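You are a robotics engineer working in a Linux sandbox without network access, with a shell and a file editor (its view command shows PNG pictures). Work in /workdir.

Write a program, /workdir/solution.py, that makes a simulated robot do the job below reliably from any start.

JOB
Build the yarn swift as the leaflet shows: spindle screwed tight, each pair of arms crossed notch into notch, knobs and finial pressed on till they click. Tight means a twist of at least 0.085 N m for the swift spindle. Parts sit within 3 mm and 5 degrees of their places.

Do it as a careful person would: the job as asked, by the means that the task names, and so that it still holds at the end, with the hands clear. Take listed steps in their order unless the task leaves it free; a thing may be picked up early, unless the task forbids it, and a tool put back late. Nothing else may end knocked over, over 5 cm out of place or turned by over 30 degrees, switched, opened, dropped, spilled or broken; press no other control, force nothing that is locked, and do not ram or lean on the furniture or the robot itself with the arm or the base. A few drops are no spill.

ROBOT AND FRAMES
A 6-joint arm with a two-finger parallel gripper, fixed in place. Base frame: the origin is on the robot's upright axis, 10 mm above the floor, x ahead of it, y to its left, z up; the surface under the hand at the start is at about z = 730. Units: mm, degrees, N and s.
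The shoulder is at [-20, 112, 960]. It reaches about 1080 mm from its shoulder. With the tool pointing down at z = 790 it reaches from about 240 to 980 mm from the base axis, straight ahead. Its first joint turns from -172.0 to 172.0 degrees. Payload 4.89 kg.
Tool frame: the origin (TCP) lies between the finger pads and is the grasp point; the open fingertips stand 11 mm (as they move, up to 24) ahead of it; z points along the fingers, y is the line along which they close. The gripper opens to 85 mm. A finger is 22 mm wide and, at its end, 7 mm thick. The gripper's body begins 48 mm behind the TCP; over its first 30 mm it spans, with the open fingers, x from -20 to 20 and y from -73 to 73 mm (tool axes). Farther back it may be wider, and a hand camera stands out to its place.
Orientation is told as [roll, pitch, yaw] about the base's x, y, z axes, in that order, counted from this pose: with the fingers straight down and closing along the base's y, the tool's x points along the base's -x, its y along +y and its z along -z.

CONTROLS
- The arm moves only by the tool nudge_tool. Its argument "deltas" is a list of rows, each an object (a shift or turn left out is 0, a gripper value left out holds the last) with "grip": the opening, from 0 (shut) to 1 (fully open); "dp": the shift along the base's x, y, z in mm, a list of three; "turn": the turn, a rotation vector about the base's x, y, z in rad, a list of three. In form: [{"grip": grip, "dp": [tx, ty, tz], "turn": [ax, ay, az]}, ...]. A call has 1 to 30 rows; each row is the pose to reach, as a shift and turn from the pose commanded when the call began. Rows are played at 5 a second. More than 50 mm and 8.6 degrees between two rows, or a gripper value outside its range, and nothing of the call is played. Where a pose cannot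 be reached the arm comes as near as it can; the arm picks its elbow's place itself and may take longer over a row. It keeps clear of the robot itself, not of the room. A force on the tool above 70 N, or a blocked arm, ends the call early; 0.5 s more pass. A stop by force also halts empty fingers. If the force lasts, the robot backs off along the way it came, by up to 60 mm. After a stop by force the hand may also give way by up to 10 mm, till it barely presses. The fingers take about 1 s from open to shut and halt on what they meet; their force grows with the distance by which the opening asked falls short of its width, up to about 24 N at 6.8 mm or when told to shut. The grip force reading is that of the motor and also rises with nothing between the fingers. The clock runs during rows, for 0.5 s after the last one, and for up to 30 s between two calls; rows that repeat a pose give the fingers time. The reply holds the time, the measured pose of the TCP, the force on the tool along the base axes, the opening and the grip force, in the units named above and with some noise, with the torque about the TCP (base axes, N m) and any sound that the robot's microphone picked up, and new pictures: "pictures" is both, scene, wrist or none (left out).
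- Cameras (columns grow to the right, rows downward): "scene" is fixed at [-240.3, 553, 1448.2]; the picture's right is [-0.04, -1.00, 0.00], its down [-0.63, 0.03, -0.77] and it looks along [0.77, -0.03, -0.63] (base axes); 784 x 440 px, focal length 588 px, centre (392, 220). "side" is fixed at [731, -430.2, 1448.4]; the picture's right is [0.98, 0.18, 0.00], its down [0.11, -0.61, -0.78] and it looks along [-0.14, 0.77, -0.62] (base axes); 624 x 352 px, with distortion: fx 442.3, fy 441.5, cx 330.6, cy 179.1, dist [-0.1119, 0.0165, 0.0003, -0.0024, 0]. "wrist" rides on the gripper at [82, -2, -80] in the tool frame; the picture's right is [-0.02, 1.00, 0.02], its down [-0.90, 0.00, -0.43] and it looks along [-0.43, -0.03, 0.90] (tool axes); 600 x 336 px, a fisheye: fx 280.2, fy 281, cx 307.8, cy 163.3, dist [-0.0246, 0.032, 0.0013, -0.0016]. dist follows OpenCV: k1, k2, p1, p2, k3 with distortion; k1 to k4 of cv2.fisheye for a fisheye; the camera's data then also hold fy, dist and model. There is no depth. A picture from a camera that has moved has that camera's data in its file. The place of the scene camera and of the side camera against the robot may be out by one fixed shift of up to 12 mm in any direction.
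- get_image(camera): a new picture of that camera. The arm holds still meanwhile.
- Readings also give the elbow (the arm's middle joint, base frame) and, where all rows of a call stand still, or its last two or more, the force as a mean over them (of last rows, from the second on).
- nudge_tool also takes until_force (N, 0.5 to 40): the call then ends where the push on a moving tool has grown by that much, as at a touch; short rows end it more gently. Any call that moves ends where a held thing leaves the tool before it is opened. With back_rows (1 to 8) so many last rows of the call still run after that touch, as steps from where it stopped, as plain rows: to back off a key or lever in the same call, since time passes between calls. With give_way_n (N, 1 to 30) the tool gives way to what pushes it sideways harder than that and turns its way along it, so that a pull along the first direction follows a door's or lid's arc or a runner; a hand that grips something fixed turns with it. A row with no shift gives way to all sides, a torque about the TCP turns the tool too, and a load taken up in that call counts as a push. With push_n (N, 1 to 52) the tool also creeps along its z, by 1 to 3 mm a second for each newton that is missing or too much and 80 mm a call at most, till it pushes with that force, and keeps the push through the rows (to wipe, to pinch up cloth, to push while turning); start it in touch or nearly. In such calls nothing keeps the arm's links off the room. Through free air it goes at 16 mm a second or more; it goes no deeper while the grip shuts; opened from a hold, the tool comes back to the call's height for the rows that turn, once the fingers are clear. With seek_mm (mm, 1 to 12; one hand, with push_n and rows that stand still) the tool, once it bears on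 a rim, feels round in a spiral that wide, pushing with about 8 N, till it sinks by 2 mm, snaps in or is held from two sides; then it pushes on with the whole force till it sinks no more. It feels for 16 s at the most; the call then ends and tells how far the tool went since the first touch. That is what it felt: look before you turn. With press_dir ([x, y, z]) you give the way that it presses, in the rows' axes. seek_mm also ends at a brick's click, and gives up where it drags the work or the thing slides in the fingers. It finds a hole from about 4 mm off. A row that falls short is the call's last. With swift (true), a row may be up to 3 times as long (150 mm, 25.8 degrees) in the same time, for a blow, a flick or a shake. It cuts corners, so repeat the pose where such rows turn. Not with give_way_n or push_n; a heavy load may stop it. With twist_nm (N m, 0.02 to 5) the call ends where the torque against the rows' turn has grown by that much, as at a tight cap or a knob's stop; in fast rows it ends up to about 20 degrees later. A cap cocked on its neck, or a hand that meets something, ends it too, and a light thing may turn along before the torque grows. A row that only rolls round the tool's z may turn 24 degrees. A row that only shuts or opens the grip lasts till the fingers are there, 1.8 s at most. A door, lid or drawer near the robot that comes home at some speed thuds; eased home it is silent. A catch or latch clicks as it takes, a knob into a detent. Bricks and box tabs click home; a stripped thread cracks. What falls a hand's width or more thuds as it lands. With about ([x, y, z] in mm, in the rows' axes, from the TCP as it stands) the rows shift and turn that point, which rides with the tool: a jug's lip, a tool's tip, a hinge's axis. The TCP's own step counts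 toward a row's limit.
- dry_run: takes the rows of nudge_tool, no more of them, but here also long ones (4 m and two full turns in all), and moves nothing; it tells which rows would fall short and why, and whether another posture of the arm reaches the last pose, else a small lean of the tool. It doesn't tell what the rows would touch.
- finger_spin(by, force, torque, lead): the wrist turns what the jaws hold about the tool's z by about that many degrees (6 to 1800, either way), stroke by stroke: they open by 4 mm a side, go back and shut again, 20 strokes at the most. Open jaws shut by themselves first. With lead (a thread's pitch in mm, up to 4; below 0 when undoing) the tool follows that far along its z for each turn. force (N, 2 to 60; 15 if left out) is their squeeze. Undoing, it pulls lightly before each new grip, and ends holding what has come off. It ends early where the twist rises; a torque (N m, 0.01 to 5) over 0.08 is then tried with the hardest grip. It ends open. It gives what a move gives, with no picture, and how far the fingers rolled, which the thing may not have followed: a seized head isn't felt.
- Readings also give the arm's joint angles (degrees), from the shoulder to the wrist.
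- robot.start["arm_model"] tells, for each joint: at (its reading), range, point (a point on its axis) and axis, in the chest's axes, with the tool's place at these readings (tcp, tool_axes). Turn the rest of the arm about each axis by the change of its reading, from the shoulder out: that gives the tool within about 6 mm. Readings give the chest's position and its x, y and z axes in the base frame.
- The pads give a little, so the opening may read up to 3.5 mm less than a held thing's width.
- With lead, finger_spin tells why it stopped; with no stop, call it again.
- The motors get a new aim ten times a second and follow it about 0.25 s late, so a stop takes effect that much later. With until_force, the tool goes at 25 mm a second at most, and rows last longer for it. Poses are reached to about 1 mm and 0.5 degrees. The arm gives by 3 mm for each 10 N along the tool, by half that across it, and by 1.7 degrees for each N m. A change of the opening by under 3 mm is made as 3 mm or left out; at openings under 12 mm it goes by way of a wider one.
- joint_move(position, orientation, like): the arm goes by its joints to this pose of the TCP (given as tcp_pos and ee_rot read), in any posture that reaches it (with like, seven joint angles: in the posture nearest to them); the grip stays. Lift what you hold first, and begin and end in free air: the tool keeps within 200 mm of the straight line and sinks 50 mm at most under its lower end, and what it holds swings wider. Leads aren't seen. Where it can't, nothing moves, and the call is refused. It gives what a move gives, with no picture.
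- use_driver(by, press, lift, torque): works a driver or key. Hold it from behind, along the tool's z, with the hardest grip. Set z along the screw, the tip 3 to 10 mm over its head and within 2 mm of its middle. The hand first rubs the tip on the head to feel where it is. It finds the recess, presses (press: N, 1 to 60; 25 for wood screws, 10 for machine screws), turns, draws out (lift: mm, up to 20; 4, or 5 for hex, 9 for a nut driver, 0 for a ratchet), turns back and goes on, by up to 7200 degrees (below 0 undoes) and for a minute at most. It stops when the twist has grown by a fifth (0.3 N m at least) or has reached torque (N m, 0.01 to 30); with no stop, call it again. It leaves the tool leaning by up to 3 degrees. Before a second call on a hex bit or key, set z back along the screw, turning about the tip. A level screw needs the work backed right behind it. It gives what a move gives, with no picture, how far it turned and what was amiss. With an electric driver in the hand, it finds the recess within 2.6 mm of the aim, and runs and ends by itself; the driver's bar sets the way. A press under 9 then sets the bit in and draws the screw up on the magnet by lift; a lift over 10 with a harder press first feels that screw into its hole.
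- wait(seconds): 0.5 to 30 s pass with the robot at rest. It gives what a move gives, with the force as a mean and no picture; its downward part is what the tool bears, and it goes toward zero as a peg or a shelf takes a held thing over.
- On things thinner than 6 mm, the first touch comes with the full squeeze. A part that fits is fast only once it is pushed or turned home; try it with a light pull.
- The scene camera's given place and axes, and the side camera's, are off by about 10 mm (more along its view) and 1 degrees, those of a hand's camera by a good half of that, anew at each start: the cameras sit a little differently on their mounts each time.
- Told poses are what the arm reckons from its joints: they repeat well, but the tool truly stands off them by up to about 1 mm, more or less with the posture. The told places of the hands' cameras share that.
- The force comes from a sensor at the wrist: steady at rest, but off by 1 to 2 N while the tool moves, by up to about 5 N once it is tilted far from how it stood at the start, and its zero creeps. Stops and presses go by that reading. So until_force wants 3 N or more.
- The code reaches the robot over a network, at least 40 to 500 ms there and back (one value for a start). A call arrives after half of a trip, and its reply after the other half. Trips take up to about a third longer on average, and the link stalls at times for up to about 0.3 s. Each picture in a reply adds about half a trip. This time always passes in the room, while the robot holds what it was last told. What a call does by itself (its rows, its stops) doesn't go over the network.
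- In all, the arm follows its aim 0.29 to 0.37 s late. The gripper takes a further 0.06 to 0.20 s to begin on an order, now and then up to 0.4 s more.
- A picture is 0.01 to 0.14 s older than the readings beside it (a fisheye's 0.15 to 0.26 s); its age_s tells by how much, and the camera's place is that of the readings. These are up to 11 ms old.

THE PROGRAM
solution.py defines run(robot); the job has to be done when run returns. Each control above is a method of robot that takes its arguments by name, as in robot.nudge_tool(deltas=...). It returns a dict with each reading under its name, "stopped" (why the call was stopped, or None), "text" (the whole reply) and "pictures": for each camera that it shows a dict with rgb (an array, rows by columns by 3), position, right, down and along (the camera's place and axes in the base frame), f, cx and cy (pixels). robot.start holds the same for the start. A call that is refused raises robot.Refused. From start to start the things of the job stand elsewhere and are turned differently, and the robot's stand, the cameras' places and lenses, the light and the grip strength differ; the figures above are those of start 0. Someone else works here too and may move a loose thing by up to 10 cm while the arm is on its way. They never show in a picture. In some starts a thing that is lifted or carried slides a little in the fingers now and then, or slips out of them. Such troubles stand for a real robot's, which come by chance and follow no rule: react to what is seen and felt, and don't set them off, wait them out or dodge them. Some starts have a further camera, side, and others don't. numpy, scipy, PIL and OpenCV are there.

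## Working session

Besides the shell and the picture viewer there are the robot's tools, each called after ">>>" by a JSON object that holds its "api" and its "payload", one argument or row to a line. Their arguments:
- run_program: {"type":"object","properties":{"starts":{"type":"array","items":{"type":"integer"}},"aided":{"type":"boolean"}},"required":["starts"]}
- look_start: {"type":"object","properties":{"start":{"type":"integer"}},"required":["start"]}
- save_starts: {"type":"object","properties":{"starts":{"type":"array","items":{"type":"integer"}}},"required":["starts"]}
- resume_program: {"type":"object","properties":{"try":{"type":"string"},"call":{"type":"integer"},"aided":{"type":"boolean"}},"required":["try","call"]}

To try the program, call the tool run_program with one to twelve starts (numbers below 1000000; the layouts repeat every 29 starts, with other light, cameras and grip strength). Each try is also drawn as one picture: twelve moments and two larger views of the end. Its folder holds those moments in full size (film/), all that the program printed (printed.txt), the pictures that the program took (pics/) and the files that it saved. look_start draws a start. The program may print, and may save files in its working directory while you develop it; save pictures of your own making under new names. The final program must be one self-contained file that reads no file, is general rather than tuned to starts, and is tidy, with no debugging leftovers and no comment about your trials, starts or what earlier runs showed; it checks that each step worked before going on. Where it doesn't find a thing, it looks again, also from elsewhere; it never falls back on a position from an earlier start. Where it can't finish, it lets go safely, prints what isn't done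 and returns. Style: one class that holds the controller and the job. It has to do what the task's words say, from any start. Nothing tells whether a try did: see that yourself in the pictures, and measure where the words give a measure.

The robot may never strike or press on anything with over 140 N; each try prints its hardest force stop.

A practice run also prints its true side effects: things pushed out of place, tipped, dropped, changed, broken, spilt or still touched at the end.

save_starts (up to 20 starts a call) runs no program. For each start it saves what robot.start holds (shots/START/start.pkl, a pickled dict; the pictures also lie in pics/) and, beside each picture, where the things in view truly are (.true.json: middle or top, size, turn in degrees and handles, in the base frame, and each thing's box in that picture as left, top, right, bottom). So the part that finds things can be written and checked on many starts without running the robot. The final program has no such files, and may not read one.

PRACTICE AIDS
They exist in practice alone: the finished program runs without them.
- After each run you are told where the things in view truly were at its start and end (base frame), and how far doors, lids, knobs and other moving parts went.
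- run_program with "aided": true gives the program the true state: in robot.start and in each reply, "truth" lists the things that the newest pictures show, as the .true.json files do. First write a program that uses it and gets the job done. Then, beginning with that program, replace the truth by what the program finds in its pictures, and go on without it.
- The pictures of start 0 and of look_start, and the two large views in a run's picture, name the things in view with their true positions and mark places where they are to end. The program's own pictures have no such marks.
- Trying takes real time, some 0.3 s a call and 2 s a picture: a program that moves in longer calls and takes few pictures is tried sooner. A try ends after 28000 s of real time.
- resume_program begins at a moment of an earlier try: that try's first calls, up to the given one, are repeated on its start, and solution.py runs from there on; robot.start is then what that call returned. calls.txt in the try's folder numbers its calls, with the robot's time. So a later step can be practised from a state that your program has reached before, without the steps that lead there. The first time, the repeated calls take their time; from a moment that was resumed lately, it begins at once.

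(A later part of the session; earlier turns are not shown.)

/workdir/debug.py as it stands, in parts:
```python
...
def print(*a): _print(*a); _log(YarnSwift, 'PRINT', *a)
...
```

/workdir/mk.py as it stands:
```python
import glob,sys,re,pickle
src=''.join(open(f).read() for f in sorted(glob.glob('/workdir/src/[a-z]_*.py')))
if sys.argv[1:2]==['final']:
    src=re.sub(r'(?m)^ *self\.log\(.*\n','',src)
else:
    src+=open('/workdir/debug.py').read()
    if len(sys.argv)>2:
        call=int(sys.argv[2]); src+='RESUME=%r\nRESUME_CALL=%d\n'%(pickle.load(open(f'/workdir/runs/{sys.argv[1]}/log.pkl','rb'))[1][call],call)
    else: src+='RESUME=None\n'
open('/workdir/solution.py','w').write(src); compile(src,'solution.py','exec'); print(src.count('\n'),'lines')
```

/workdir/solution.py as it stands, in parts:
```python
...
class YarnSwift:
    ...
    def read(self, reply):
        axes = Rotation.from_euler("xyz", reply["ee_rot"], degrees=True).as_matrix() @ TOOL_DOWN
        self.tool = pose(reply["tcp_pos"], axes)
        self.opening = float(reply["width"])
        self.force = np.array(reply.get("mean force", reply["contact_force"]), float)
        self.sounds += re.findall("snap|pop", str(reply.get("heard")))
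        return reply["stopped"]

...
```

>>> {"api": "run_program", "payload": {
  "starts": [130,132,134,136,137,138,139,142,143,149,152,158]
}}

```text
start 130: the program ran to its end; ended at 2215 s after 691 calls; force stops 0; side effects: none; picture: runs/040_start130/film.png
truly, at the start (base frame, mm): stone foot middle [668.0, -188.0, 769.0], turned 17.0 degrees; bearing ring middle [490.0, -214.0, 750.0], turned -4.0 degrees; cross arm middle [522.0, -353.0, 755.0], turned -179.0 degrees; cross arm middle [706.0, -408.0, 755.0], turned 23.0 degrees; cross arm middle [795.0, -481.0, 755.0], turned -178.0 degrees; cross arm middle [683.0, -541.0, 755.0], turned 8.0 degrees; cane sleeve middle [584.0, 138.0, 794.0], turned 167.0 degrees; cane stave middle [570.0, 18.0, 820.0], turned 56.0 degrees; cane stave middle [627.0, 15.0, 820.0], turned -127.0 degrees; cane stave middle [684.0, 11.0, 820.0], turned 112.0 degrees; cane stave middle [741.0, 8.0, 820.0], turned 161.0 degrees; top collar middle [514.0, 226.0, 752.0], turned 45.0 degrees; swift spindle middle [738.0, 168.0, 759.0], turned -168.0 degrees; stave knob middle [524.0, -151.0, 757.0], turned 121.0 degrees; stave knob middle [962.0, 124.0, 757.0], turned -96.0 degrees; stave knob middle [801.0, -50.0, 757.0], turned 58.0 degrees
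truly, at the end (base frame, mm): stone foot middle [668.0, -188.0, 769.0], turned 17.0 degrees; bearing ring middle [668.0, -188.0, 812.0], turned 52.0 degrees; cross arm middle [668.0, -189.0, 825.0], turned -88.0 degrees; cross arm middle [669.0, -189.0, 825.0], turned -178.0 degrees; cross arm middle [668.0, -189.0, 937.0], turned -88.0 degrees; cross arm middle [669.0, -189.0, 937.0], turned 3.0 degrees; cane sleeve middle [668.0, -189.0, 881.0], turned -144.0 degrees; cane stave middle [672.0, -305.0, 887.0], turned 124.0 degrees; cane stave middle [784.0, -184.0, 887.0], turned -63.0 degrees; cane stave middle [553.0, -193.0, 887.0], turned -170.0 degrees; cane stave middle [665.0, -73.0, 887.0], turned -117.0 degrees; top collar middle [669.0, -188.0, 951.0], turned -12.0 degrees; swift spindle middle [668.0, -188.0, 875.0], turned -108.0 degrees; stave knob middle [672.0, -304.0, 956.0], turned -108.0 degrees; stave knob middle [553.0, -193.0, 956.0], turned -21.0 degrees; stave knob middle [665.0, -73.0, 956.0], turned 118.0 degrees
The swift is built.

start 132: the program ran to its end; ended at 2194 s after 732 calls; force stops 0; side effects: none; picture: runs/040_start132/film.png
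truly, at the start (base frame, mm): stone foot middle [651.0, 286.0, 773.0], turned 24.0 degrees; bearing ring middle [533.0, 575.0, 754.0], turned 134.0 degrees; cross arm middle [818.0, 81.0, 759.0], turned 33.0 degrees; cross arm middle [675.0, 144.0, 759.0], turned 26.0 degrees; cross arm middle [991.0, -32.0, 759.0], turned -123.0 degrees; cross arm middle [882.0, 51.0, 759.0], turned 38.0 degrees; cane sleeve middle [485.0, 535.0, 799.0], turned 141.0 degrees; cane stave middle [506.0, 331.0, 826.0], turned -122.0 degrees; cane stave middle [536.0, 382.0, 826.0], turned 74.0 degrees; cane stave middle [567.0, 433.0, 826.0], turned -159.0 degrees; cane stave middle [598.0, 484.0, 826.0], turned 94.0 degrees; top collar middle [586.0, 681.0, 756.0], turned -61.0 degrees; swift spindle middle [553.0, 836.0, 763.0], turned 156.0 degrees; stave knob middle [499.0, 238.0, 760.0], turned -166.0 degrees; stave knob middle [465.0, 421.0, 760.0], turned -100.0 degrees; stave knob middle [396.0, 453.0, 760.0], turned 163.0 degrees
truly, at the end (base frame, mm): stone foot middle [651.0, 286.0, 773.0], turned 24.0 degrees; bearing ring middle [651.0, 286.0, 818.0], turned 166.0 degrees; cross arm middle [651.0, 285.0, 831.0], turned -85.0 degrees; cross arm middle [651.0, 285.0, 831.0], turned 6.0 degrees; cross arm middle [651.0, 286.0, 948.0], turned 96.0 degrees; cross arm middle [652.0, 286.0, 948.0], turned 6.0 degrees; cane sleeve middle [651.0, 285.0, 890.0], turned 39.0 degrees; cane stave middle [662.0, 165.0, 897.0], turned 125.0 degrees; cane stave middle [640.0, 406.0, 897.0], turned -19.0 degrees; cane stave middle [772.0, 298.0, 897.0], turned 107.0 degrees; cane stave middle [531.0, 273.0, 897.0], turned -25.0 degrees; top collar middle [651.0, 287.0, 963.0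], turned -81.0 degrees; swift spindle middle [651.0, 286.0, 884.0], turned -53.0 degrees; stave knob middle [531.0, 273.0, 969.0], turned 27.0 degrees; stave knob middle [663.0, 165.0, 969.0], turned 139.0 degrees; stave knob middle [772.0, 298.0, 969.0], turned 6.0 degrees
Setback: the fingers closed to 0.0 mm on the ring.
Setback: stopped in row 6: the held thing left the tool; the commanded pose is now the measured one.
The swift is built.

start 134: the program ran to its end; ended at 2253 s after 789 calls; force stops 0; side effects: none; picture: runs/040_start134/film.png
truly, at the start (base frame, mm): 
truly, at the end (base frame, mm): stone foot middle [657.0, 413.0, 761.0], turned -179.0 degrees; bearing ring middle [658.0, 413.0, 805.0], turned 59.0 degrees; cross arm middle [657.0, 413.0, 818.0], turned 154.0 degrees; cross arm middle [657.0, 413.0, 818.0], turned -116.0 degrees; cross arm middle [658.0, 413.0, 931.0], turned -26.0 degrees; cross arm middle [657.0, 413.0, 931.0], turned 65.0 degrees; cane sleeve middle [657.0, 413.0, 874.0], turned -6.0 degrees; cane stave middle [763.0, 362.0, 881.0], turned -84.0 degrees; cane stave middle [708.0, 518.0, 881.0], turned 34.0 degrees; cane stave middle [607.0, 308.0, 881.0], turned -164.0 degrees; cane stave middle [552.0, 464.0, 881.0], turned -159.0 degrees; top collar middle [657.0, 414.0, 945.0], turned -56.0 degrees; swift spindle middle [657.0, 413.0, 869.0], turned 4.0 degrees; stave knob middle [607.0, 308.0, 950.0], turned 22.0 degrees; stave knob middle [708.0, 518.0, 950.0], turned -124.0 degrees; stave knob middle [552.0, 464.0, 950.0], turned 133.0 degrees
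Setback: stopped in row 17: the held thing left the tool; the commanded pose is now the measured one.
Setback: stopped in row 5: the held thing left the tool; the commanded pose is now the measured one.
Setback: the knob has shifted in the fingers.
Setback: the finial is no longer where it was seen.
The swift is built.

start 136: the program ran to its end; ended at 2285 s after 734 calls; force stops 0; side effects: none; picture: runs/040_start136/film.png
truly, at the start (base frame, mm): 
truly, at the end (base frame, mm): stone foot middle [601.0, 455.0, 760.0], turned -140.0 degrees; bearing ring middle [600.0, 455.0, 805.0], turned 80.0 degrees; cross arm middle [601.0, 455.0, 936.0], turned 149.0 degrees; cross arm middle [601.0, 455.0, 818.0], turned 60.0 degrees; cross arm middle [601.0, 455.0, 818.0], turned 150.0 degrees; cross arm middle [601.0, 455.0, 936.0], turned 60.0 degrees; cane sleeve middle [601.0, 454.0, 877.0], turned -17.0 degrees; cane stave middle [706.0, 393.0, 884.0], turned 14.0 degrees; cane stave middle [497.0, 516.0, 884.0], turned 64.0 degrees; cane stave middle [540.0, 350.0, 884.0], turned -116.0 degrees; cane stave middle [662.0, 559.0, 884.0], turned -43.0 degrees; top collar middle [600.0, 454.0, 951.0], turned -83.0 degrees; swift spindle middle [601.0, 455.0, 871.0], turned -134.0 degrees; stave knob middle [497.0, 516.0, 956.0], turned 128.0 degrees; stave knob middle [540.0, 350.0, 956.0], turned -122.0 degrees; stave knob middle [706.0, 393.0, 956.0], turned -144.0 degrees
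Setback: stopped in row 6: the held thing left the tool; the commanded pose is now the measured one.
The swift is built.

start 137: the program ran to its end; ended at 1874 s after 667 calls; force stops 0; side effects: none; picture: runs/040_start137/film.png
truly, at the start (base frame, mm): stone foot middle [577.0, 464.0, 754.0], turned 65.0 degrees; bearing ring middle [557.0, 799.0, 734.0], turned 69.0 degrees; cross arm middle [464.0, 227.0, 739.0], turned -34.0 degrees; cross arm middle [668.0, 312.0, 739.0], turned 51.0 degrees; cross arm middle [772.0, 239.0, 739.0], turned 36.0 degrees; cross arm middle [874.0, 177.0, 739.0], turned 37.0 degrees; cane sleeve middle [218.0, 485.0, 782.0], turned 11.0 degrees; cane stave middle [339.0, 487.0, 810.0], turned -60.0 degrees; cane stave middle [376.0, 537.0, 810.0], turned 42.0 degrees; cane stave middle [412.0, 587.0, 810.0], turned -85.0 degrees; cane stave middle [449.0, 637.0, 810.0], turned -150.0 degrees; top collar middle [394.0, 703.0, 736.0], turned -11.0 degrees; swift spindle middle [227.0, 694.0, 744.0], turned 138.0 degrees; stave knob middle [348.0, 394.0, 741.0], turned -63.0 degrees; stave knob middle [273.0, 381.0, 741.0], turned 86.0 degrees; stave knob middle [265.0, 329.0, 741.0], turned -43.0 degrees
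truly, at the end (base frame, mm): stone foot middle [577.0, 464.0, 754.0], turned 65.0 degrees; bearing ring middle [577.0, 464.0, 802.0], turned 128.0 degrees; cross arm middle [578.0, 464.0, 815.0], turned -30.0 degrees; cross arm middle [578.0, 464.0, 815.0], turned -120.0 degrees; cross arm middle [578.0, 464.0, 937.0], turned -30.0 degrees; cross arm middle [578.0, 464.0, 937.0], turned -119.0 degrees; cane sleeve middle [578.0, 464.0, 876.0], turned -103.0 degrees; cane stave middle [469.0, 527.0, 883.0], turned -173.0 degrees; cane stave middle [515.0, 354.0, 883.0], turned -82.0 degrees; cane stave middle [640.0, 574.0, 883.0], turned -180.0 degrees; cane stave middle [687.0, 401.0, 883.0], turned 112.0 degrees; top collar middle [577.0, 465.0, 952.0], turned -19.0 degrees; swift spindle middle [577.0, 464.0, 870.0], turned 145.0 degrees; stave knob middle [687.0, 401.0, 958.0], turned -152.0 degrees; stave knob middle [469.0, 527.0, 958.0], turned -16.0 degrees; stave knob middle [515.0, 355.0, 958.0], turned -154.0 degrees
Setback: the fingers closed to 0.0 mm on the ring.
The swift is built.

start 138: the program ran to its end; ended at 2155 s after 759 calls; force stops 0; side effects: none; picture: runs/040_start138/film.png
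truly, at the start (base frame, mm): 
truly, at the end (base frame, mm): stone foot middle [676.0, 512.0, 763.0], turned 72.0 degrees; bearing ring middle [676.0, 511.0, 812.0], turned 91.0 degrees; cross arm middle [675.0, 512.0, 826.0], turned -73.0 degrees; cross arm middle [675.0, 512.0, 826.0], turned 16.0 degrees; cross arm middle [675.0, 512.0, 953.0], turned -73.0 degrees; cross arm middle [676.0, 512.0, 953.0], turned 16.0 degrees; cane sleeve middle [675.0, 512.0, 890.0], turned -88.0 degrees; cane stave middle [549.0, 476.0, 897.0], turned 32.0 degrees; cane stave middle [802.0, 547.0, 897.0], turned -25.0 degrees; cane stave middle [638.0, 638.0, 897.0], turned 30.0 degrees; cane stave middle [713.0, 386.0, 897.0], turned -41.0 degrees; top collar middle [675.0, 512.0, 969.0], turned 169.0 degrees; swift spindle middle [676.0, 512.0, 883.0], turned -51.0 degrees; stave knob middle [550.0, 476.0, 975.0], turned -174.0 degrees; stave knob middle [638.0, 638.0, 975.0], turned -12.0 degrees; stave knob middle [713.0, 386.0, 975.0], turned -162.0 degrees
Setback: stopped in row 8: the held thing left the tool; the commanded pose is now the measured one.
Setback: stopped in row 5: the held thing left the tool; the commanded pose is now the measured one.
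Setback: stopped in row 13: the held thing left the tool; the commanded pose is now the measured one.
The swift is built.

start 139: the program ran to its end; ended at 2240 s after 682 calls; force stops 0; side effects: none; picture: runs/040_start139/film.png
truly, at the start (base frame, mm): 
truly, at the end (base frame, mm): stone foot middle [581.0, 516.0, 764.0], turned -130.0 degrees; bearing ring middle [582.0, 515.0, 813.0], turned 110.0 degrees; cross arm middle [580.0, 516.0, 827.0], turned -82.0 degrees; cross arm middle [581.0, 516.0, 827.0], turned 7.0 degrees; cross arm middle [581.0, 516.0, 954.0], turned -83.0 degrees; cross arm middle [581.0, 516.0, 954.0], turned 7.0 degrees; cane sleeve middle [581.0, 515.0, 890.0], turned 107.0 degrees; cane stave middle [563.0, 646.0, 898.0], turned -154.0 degrees; cane stave middle [451.0, 500.0, 898.0], turned -164.0 degrees; cane stave middle [711.0, 532.0, 898.0], turned 73.0 degrees; cane stave middle [599.0, 386.0, 898.0], turned 86.0 degrees; top collar middle [581.0, 516.0, 970.0], turned -59.0 degrees; swift spindle middle [581.0, 516.0, 884.0], turned -28.0 degrees; stave knob middle [451.0, 500.0, 976.0], turned 58.0 degrees; stave knob middle [564.0, 646.0, 976.0], turned -107.0 degrees; stave knob middle [711.0, 532.0, 976.0], turned -110.0 degrees
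Setback: stopped in row 1: the held thing left the tool; the commanded pose is now the measured one.
The swift is built.

start 142: the program ran to its end; ended at 1948 s after 689 calls; force stops 0; side effects: none; picture: runs/040_start142/film.png
truly, at the start (base frame, mm): 
truly, at the end (base frame, mm): stone foot middle [724.0, 558.0, 759.0], turned 53.0 degrees; bearing ring middle [725.0, 559.0, 805.0], turned -86.0 degrees; cross arm middle [724.0, 558.0, 818.0], turned 17.0 degrees; cross arm middle [724.0, 558.0, 818.0], turned 107.0 degrees; cross arm middle [724.0, 558.0, 934.0], turned -163.0 degrees; cross arm middle [725.0, 558.0, 934.0], turned 108.0 degrees; cane sleeve middle [724.0, 559.0, 876.0], turned -25.0 degrees; cane stave middle [760.0, 443.0, 883.0], turned 11.0 degrees; cane stave middle [689.0, 674.0, 883.0], turned 83.0 degrees; cane stave middle [609.0, 522.0, 883.0], turned -156.0 degrees; cane stave middle [840.0, 594.0, 883.0], turned -40.0 degrees; top collar middle [724.0, 558.0, 949.0], turned -9.0 degrees; swift spindle middle [724.0, 558.0, 870.0], turned -37.0 degrees; stave knob middle [840.0, 594.0, 955.0], turned 76.0 degrees; stave knob middle [609.0, 522.0, 955.0], turned -59.0 degrees; stave knob middle [689.0, 674.0, 955.0], turned -97.0 degrees
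The swift is built.

start 143: the program ran to its end; ended at 1960 s after 679 calls; force stops 0; side effects: none; picture: runs/040_start143/film.png
truly, at the start (base frame, mm): stone foot middle [622.0, 415.0, 754.0], turned 133.0 degrees; bearing ring middle [287.0, 611.0, 736.0], turned 71.0 degrees; cross arm middle [625.0, 187.0, 740.0], turned 38.0 degrees; cross arm middle [799.0, 229.0, 740.0], turned 41.0 degrees; cross arm middle [738.0, 68.0, 740.0], turned 40.0 degrees; cross arm middle [877.0, 28.0, 740.0], turned 14.0 degrees; cane sleeve middle [498.0, 674.0, 778.0], turned -145.0 degrees; cane stave middle [360.0, 491.0, 803.0], turned -76.0 degrees; cane stave middle [409.0, 518.0, 803.0], turned -123.0 degrees; cane stave middle [457.0, 545.0, 803.0], turned 11.0 degrees; cane stave middle [506.0, 572.0, 803.0], turned -47.0 degrees; top collar middle [659.0, 73.0, 737.0], turned -40.0 degrees; swift spindle middle [440.0, 808.0, 744.0], turned -173.0 degrees; stave knob middle [533.0, 646.0, 742.0], turned 103.0 degrees; stave knob middle [513.0, 350.0, 742.0], turned 21.0 degrees; stave knob middle [415.0, 654.0, 742.0], turned -13.0 degrees
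truly, at the end (base frame, mm): stone foot middle [622.0, 415.0, 754.0], turned 133.0 degrees; bearing ring middle [621.0, 415.0, 796.0], turned -58.0 degrees; cross arm middle [622.0, 414.0, 808.0], turned 163.0 degrees; cross arm middle [622.0, 414.0, 808.0], turned 73.0 degrees; cross arm middle [622.0, 414.0, 917.0], turned 163.0 degrees; cross arm middle [622.0, 414.0, 917.0], turned 73.0 degrees; cane sleeve middle [622.0, 414.0, 863.0], turned -72.0 degrees; cane stave middle [654.0, 523.0, 869.0], turned -10.0 degrees; cane stave middle [589.0, 306.0, 869.0], turned -47.0 degrees; cane stave middle [730.0, 381.0, 869.0], turned 72.0 degrees; cane stave middle [514.0, 448.0, 869.0], turned 30.0 degrees; top collar middle [621.0, 415.0, 931.0], turned 0.0 degrees; swift spindle middle [622.0, 415.0, 857.0], turned 106.0 degrees; stave knob middle [514.0, 448.0, 936.0], turned -174.0 degrees; stave knob middle [730.0, 381.0, 936.0], turned 97.0 degrees; stave knob middle [589.0, 306.0, 936.0], turned 54.0 degrees
Setback: the finial is no longer where it was seen.
The swift is built.

start 149: the program ran to its end; ended at 2140 s after 692 calls; force stops 0; side effects: none; picture: runs/040_start149/film.png
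truly, at the start (base frame, mm): 
truly, at the end (base frame, mm): stone foot middle [493.0, 553.0, 771.0], turned 133.0 degrees; bearing ring middle [494.0, 552.0, 814.0], turned 170.0 degrees; cross arm middle [493.0, 552.0, 827.0], turned 130.0 degrees; cross arm middle [494.0, 552.0, 827.0], turned 40.0 degrees; cross arm middle [494.0, 552.0, 939.0], turned 130.0 degrees; cross arm middle [494.0, 552.0, 939.0], turned 40.0 degrees; cane sleeve middle [494.0, 552.0, 883.0], turned 37.0 degrees; cane stave middle [567.0, 462.0, 889.0], turned 65.0 degrees; cane stave middle [405.0, 477.0, 889.0], turned -78.0 degrees; cane stave middle [419.0, 642.0, 889.0], turned 61.0 degrees; cane stave middle [583.0, 627.0, 889.0], turned -167.0 degrees; top collar middle [493.0, 552.0, 953.0], turned -130.0 degrees; swift spindle middle [493.0, 553.0, 877.0], turned 71.0 degrees; stave knob middle [405.0, 477.0, 959.0], turned -19.0 degrees; stave knob middle [567.0, 462.0, 959.0], turned 67.0 degrees; stave knob middle [419.0, 642.0, 959.0], turned -155.0 degrees
The swift is built.

start 152: the program ran to its end; ended at 2223 s after 717 calls; force stops 0; side effects: none; picture: runs/040_start152/film.png
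truly, at the start (base frame, mm): 
truly, at the end (base frame, mm): stone foot middle [564.0, 619.0, 767.0], turned 47.0 degrees; bearing ring middle [564.0, 618.0, 816.0], turned -17.0 degrees; cross arm middle [564.0, 619.0, 830.0], turned 98.0 degrees; cross arm middle [564.0, 619.0, 830.0], turned -172.0 degrees; cross arm middle [564.0, 619.0, 956.0], turned 98.0 degrees; cross arm middle [564.0, 619.0, 956.0], turned -172.0 degrees; cane sleeve middle [565.0, 619.0, 893.0], turned -24.0 degrees; cane stave middle [693.0, 637.0, 900.0], turned -3.0 degrees; cane stave middle [583.0, 490.0, 900.0], turned -105.0 degrees; cane stave middle [436.0, 602.0, 900.0], turned -128.0 degrees; cane stave middle [546.0, 747.0, 900.0], turned -128.0 degrees; top collar middle [564.0, 619.0, 972.0], turned 154.0 degrees; swift spindle middle [564.0, 619.0, 887.0], turned 137.0 degrees; stave knob middle [436.0, 602.0, 978.0], turned 168.0 degrees; stave knob middle [693.0, 637.0, 978.0], turned 18.0 degrees; stave knob middle [583.0, 490.0, 978.0], turned 156.0 degrees
Setback: stopped in row 6: the held thing left the tool; the commanded pose is now the measured one.
The swift is built.

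start 158: the program ran to its end; ended at 2184 s after 745 calls; force stops 0; side effects: none; picture: runs/040_start158/film.png
truly, at the start (base frame, mm): 
truly, at the end (base frame, mm): stone foot middle [649.0, 520.0, 768.0], turned -124.0 degrees; bearing ring middle [649.0, 519.0, 817.0], turned -124.0 degrees; cross arm middle [649.0, 519.0, 831.0], turned 178.0 degrees; cross arm middle [650.0, 520.0, 831.0], turned 89.0 degrees; cross arm middle [650.0, 520.0, 957.0], turned 178.0 degrees; cross arm middle [650.0, 519.0, 957.0], turned 89.0 degrees; cane sleeve middle [650.0, 519.0, 894.0], turned 166.0 degrees; cane stave middle [519.0, 524.0, 901.0], turned 76.0 degrees; cane stave middle [780.0, 515.0, 901.0], turned 166.0 degrees; cane stave middle [647.0, 390.0, 901.0], turned -152.0 degrees; cane stave middle [652.0, 650.0, 901.0], turned -12.0 degrees; top collar middle [650.0, 520.0, 973.0], turned 7.0 degrees; swift spindle middle [649.0, 520.0, 888.0], turned 177.0 degrees; stave knob middle [647.0, 390.0, 979.0], turned -151.0 degrees; stave knob middle [780.0, 515.0, 979.0], turned 153.0 degrees; stave knob middle [652.0, 650.0, 979.0], turned 23.0 degrees
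Setback: stopped in row 6: the held thing left the tool; the commanded pose is now the measured one.
Setback: stopped in row 7: the held thing left the tool; the commanded pose is now the measured one.
Setback: stopped in row 6: the held thing left the tool; the commanded pose is now the measured one.
The swift is built.
```

```bash
cd /workdir; python3 mk.py final; for r in runs/040_*; do echo -n "${r##*start}: s$(grep -c '!!.*snap' $r/log.txt) p$(grep -c -i pop $r/log.txt) sh$(grep -c shove $r/log.txt) | "; done
```

```text
2238 lines
130: s5 p0 sh1 | 132: s5 p0 sh0 | 134: s5 p0 sh0 | 136: s5 p0 sh1 | 137: s5 p0 sh0 | 138: s5 p0 sh0 | 139: s5 p0 sh2 | 142: s5 p0 sh0 | 143: s5 p0 sh0 | 149: s5 p0 sh0 | 152: s5 p0 sh0 | 158: s5 p0 sh0 | 
```

```bash
cd /workdir && wc -l solution.py && awk 'length>120' solution.py | head && grep -n -i -E "self\.log|debug|open\(|imwrite|\.save|pickle|truth|start [0-9]|run 0|trial" solution.py | head -20; python3 -m pyflakes solution.py 2>&1 | head; cp solution.py /tmp/final_b.py; python3 mk.py final; cmp solution.py /tmp/final_b.py && echo same
```

```text
2238 solution.py
python3.13: No module named pyflakes
2238 lines
same
```

```bash
cd /workdir && python3 - <<'E'
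import ast,re
src=open('solution.py').read()
t=ast.parse(src)
names=[]
for n in ast.walk(t):
    if isinstance(n,(ast.FunctionDef,ast.ClassDef)): names.append(n.name)
for n in t.body:
    if isinstance(n,ast.Assign):
        for tg in n.targets:
            for x in ast.walk(tg):
                if isinstance(x,ast.Name): names.append(x.id)
    if isinstance(n,(ast.Import,ast.ImportFrom)):
        for a in n.names: names.append(a.asname or a.name)
for n in names:
    if len(re.findall(r'\b'+re.escape(n)+r'\b',src))<2: print('unused',n)
print([n.name for n in t.body if isinstance(n,(ast.ClassDef,ast.FunctionDef))])
# unused locals
for f in ast.walk(t):
    if isinstance(f,ast.FunctionDef):
        st={};ld=set()
        for x in ast.walk(f):
            if isinstance(x,ast.Name):
                if isinstance(x.ctx,ast.Store): st[x.id]=x.lineno
                else: ld.add(x.id)
        for a in f.args.args:
            if a.arg not in ld and a.arg!='self': print('unused arg',f.name,a.arg)
        for k,v in st.items():
            if k not in ld and not k.startswith('_'): print('unused local',f.name,k,v)
E
grep -n "print(" solution.py; sed -n 1,70p solution.py
```

```text
unused __init__
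['unit', 'cross', 'turn', 'twist', 'twist_of', 'swing', 'angle', 'heading', 'wrap', 'apart', 'pose', 'compose', 'inverse', 'moved', 'shifted', 'spun', 'world', 'local', 'middle', 'extent', 'tip_of', 'holes', 'upright', 'merit', 'best_of', 'certain', 'refuted', 'lowest', 'bounds', 'section', 'box_gap', 'cloud_of', 'seen_from', 'gap_to', 'inside', 'creases', 'contour', 'screened', 'skin', 'bearing', 'polar', 'tool_axes', 'lean', 'posture', 'strain', 'station', 'span', 'curve', 'shortened', 'wander', 'straight', 'fingertip', 'hand_boxes', 'hand_corners', 'hand_gap', 'twins', 'grasps', 'pinches', 'pushes', 'centred', 'cheapest', 'fingertips_at', 'project', 'sample', 'YarnSwift', 'run']
2218:                print(f"Setback: {setback}.")
2234:        print("Not done: " + ", ".join(undone) if undone else "The swift is built.")
"""Builds the yarn swift from the parts that lie on the table.

Lengths are in mm, forces in N, and angles in degrees unless they belong to a rotation vector.
"""
import itertools
import re
from functools import lru_cache, partial
from types import SimpleNamespace as Record

import cv2
import numpy as np
from scipy import fft, ndimage
from scipy.spatial.transform import Rotation

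X, Y, UP = np.eye(3)
TOOL_DOWN = np.diag([-1.0, 1.0, -1.0])

# Round parts at scale 1, as (radius, height) from the underside round to the top.
PROFILES = {
    "foot": [(0, 0), (79.6, 0), (79.6, 21), (58, 32), (4, 33), (4, 45.5), (3, 46.7), (0, 46.7)],
    "spindle": [(0, 15), (4.2, 15), (4.2, 0), (18.6, 0), (18.6, 14), (15.6, 14), (15.6, 30),
                (6.9, 30), (6.9, 195.5), (4.2, 200.4), (0, 200.4)],
    "ring": [(7.6, 0), (24.9, 0), (24.9, 8), (7.6, 8)],
    "collar": [(7.6, 0), (16.9, 0), (16.9, 12), (7.6, 12)],
    "sleeve": [(7.7, 0), (13.4, 0), (13.4, 100), (7.7, 100)],
    "stave": [(0, 0), (2.5, 0), (4.4, 4), (4.4, 15), (7.4, 15), (7.4, 115), (4.4, 115),
              (4.4, 140), (2.2, 145.3), (0, 145.3)],
    "knob": [(0, 14), (5, 14), (5, 0), (9.3, 0), (9.3, 16), (5, 21), (0, 21)],
    "finial": [(0, 14), (7, 14), (7, 0), (14, 0), (14, 21), (3, 38), (0, 38)],
}
ARM = Record(half=139.6, side=13.9, high=18.0, notch=15.0, bore=7.7, hole=5.0, reach=121.8)
RACK = Record(half=114.6, side=25.0, high=19.8)
LEAFLET = Record(half=211.0, side=150.0, high=1.0, lean=59.0)
BOXES = {"arm": ARM, "rack": RACK, "leaflet": LEAFLET}

# The ways a thing can rest on the table, as a turn from its upright pose; the usual ones first.
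RESTS = {
    "foot": [(X, 0)],
    "rack": [(X, 0)],
    "arm": [(X, 0), (X, 180), (X, 90)],
    "spindle": [(Y, 93.8), (X, 0)],
    "sleeve": [(X, 0), (Y, 90)],
    "stave": [(Y, 90)],
    "ring": [(X, 0)],
    "collar": [(X, 0), (Y, 90)],
    "knob": [(X, 0), (Y, 90), (X, 180), (Y, 130.7)],
    "finial": [(Y, 90), (X, 0), (Y, 122.9)],
}
# Where parts stand along the rack, and how high: collar and finial are stacked on it as a prop.
RACKED = {"stave": ((-90, -30, 30, 90), 4.7), "collar": ((-90, 90), 19.8), "finial": ((-90, 90), 31.8)}
PROP_REACH = 131.0
COUNTS = {kind: 4 if kind in ("arm", "stave", "knob") else 1 for kind in RESTS}

# Round parts: the width that is held, the fingertips' height on it as it stands, and their heights as it lies.
HOLDS = {"spindle": (13.8, 160, 50, 75, 100), "sleeve": (26.4, 81, 42, 70, 18), "stave": (14.8, 90, 62, 90, 30),
         "ring": (49.4, 1.2, 1.2), "collar": (34, 1.6, 1.6), "knob": (18.6, 2.2, 2.2), "finial": (28, 2, 2)}

# The leaflet's steps. A part's underside ends at the height "seat" over the table, after it has
# gone over or into something at the height "entry"; "quarter" counts the ends of the cross.
STEPS = [Record(kind=kind, seat=seat, entry=entry, quarter=quarter, label=label)
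         for kind, seat, entry, quarters, label in (
             ("spindle", 35.2, 46.7, [0], "spindle screwed tight"),
             ("ring", 65.2, 235.6, [0], "bearing ring"),
             ("arm", 73.2, 235.6, [0, 1], "lower arm"),
             ("sleeve", 91.2, 235.6, [0], "sleeve"),
             ("stave", 76.2, 91.2, [0, 2, 1, 3], "stave"),
             ("arm", 191.2, 235.6, [0, 1], "upper arm"),
             ("knob", 209.9, 221.5, [0, 2, 1, 3], "knob"),
             ("collar", 209.2, 235.6, [0], "collar"),
             ("finial", 223.0, 235.6, [0], "finial pressed on"))
```

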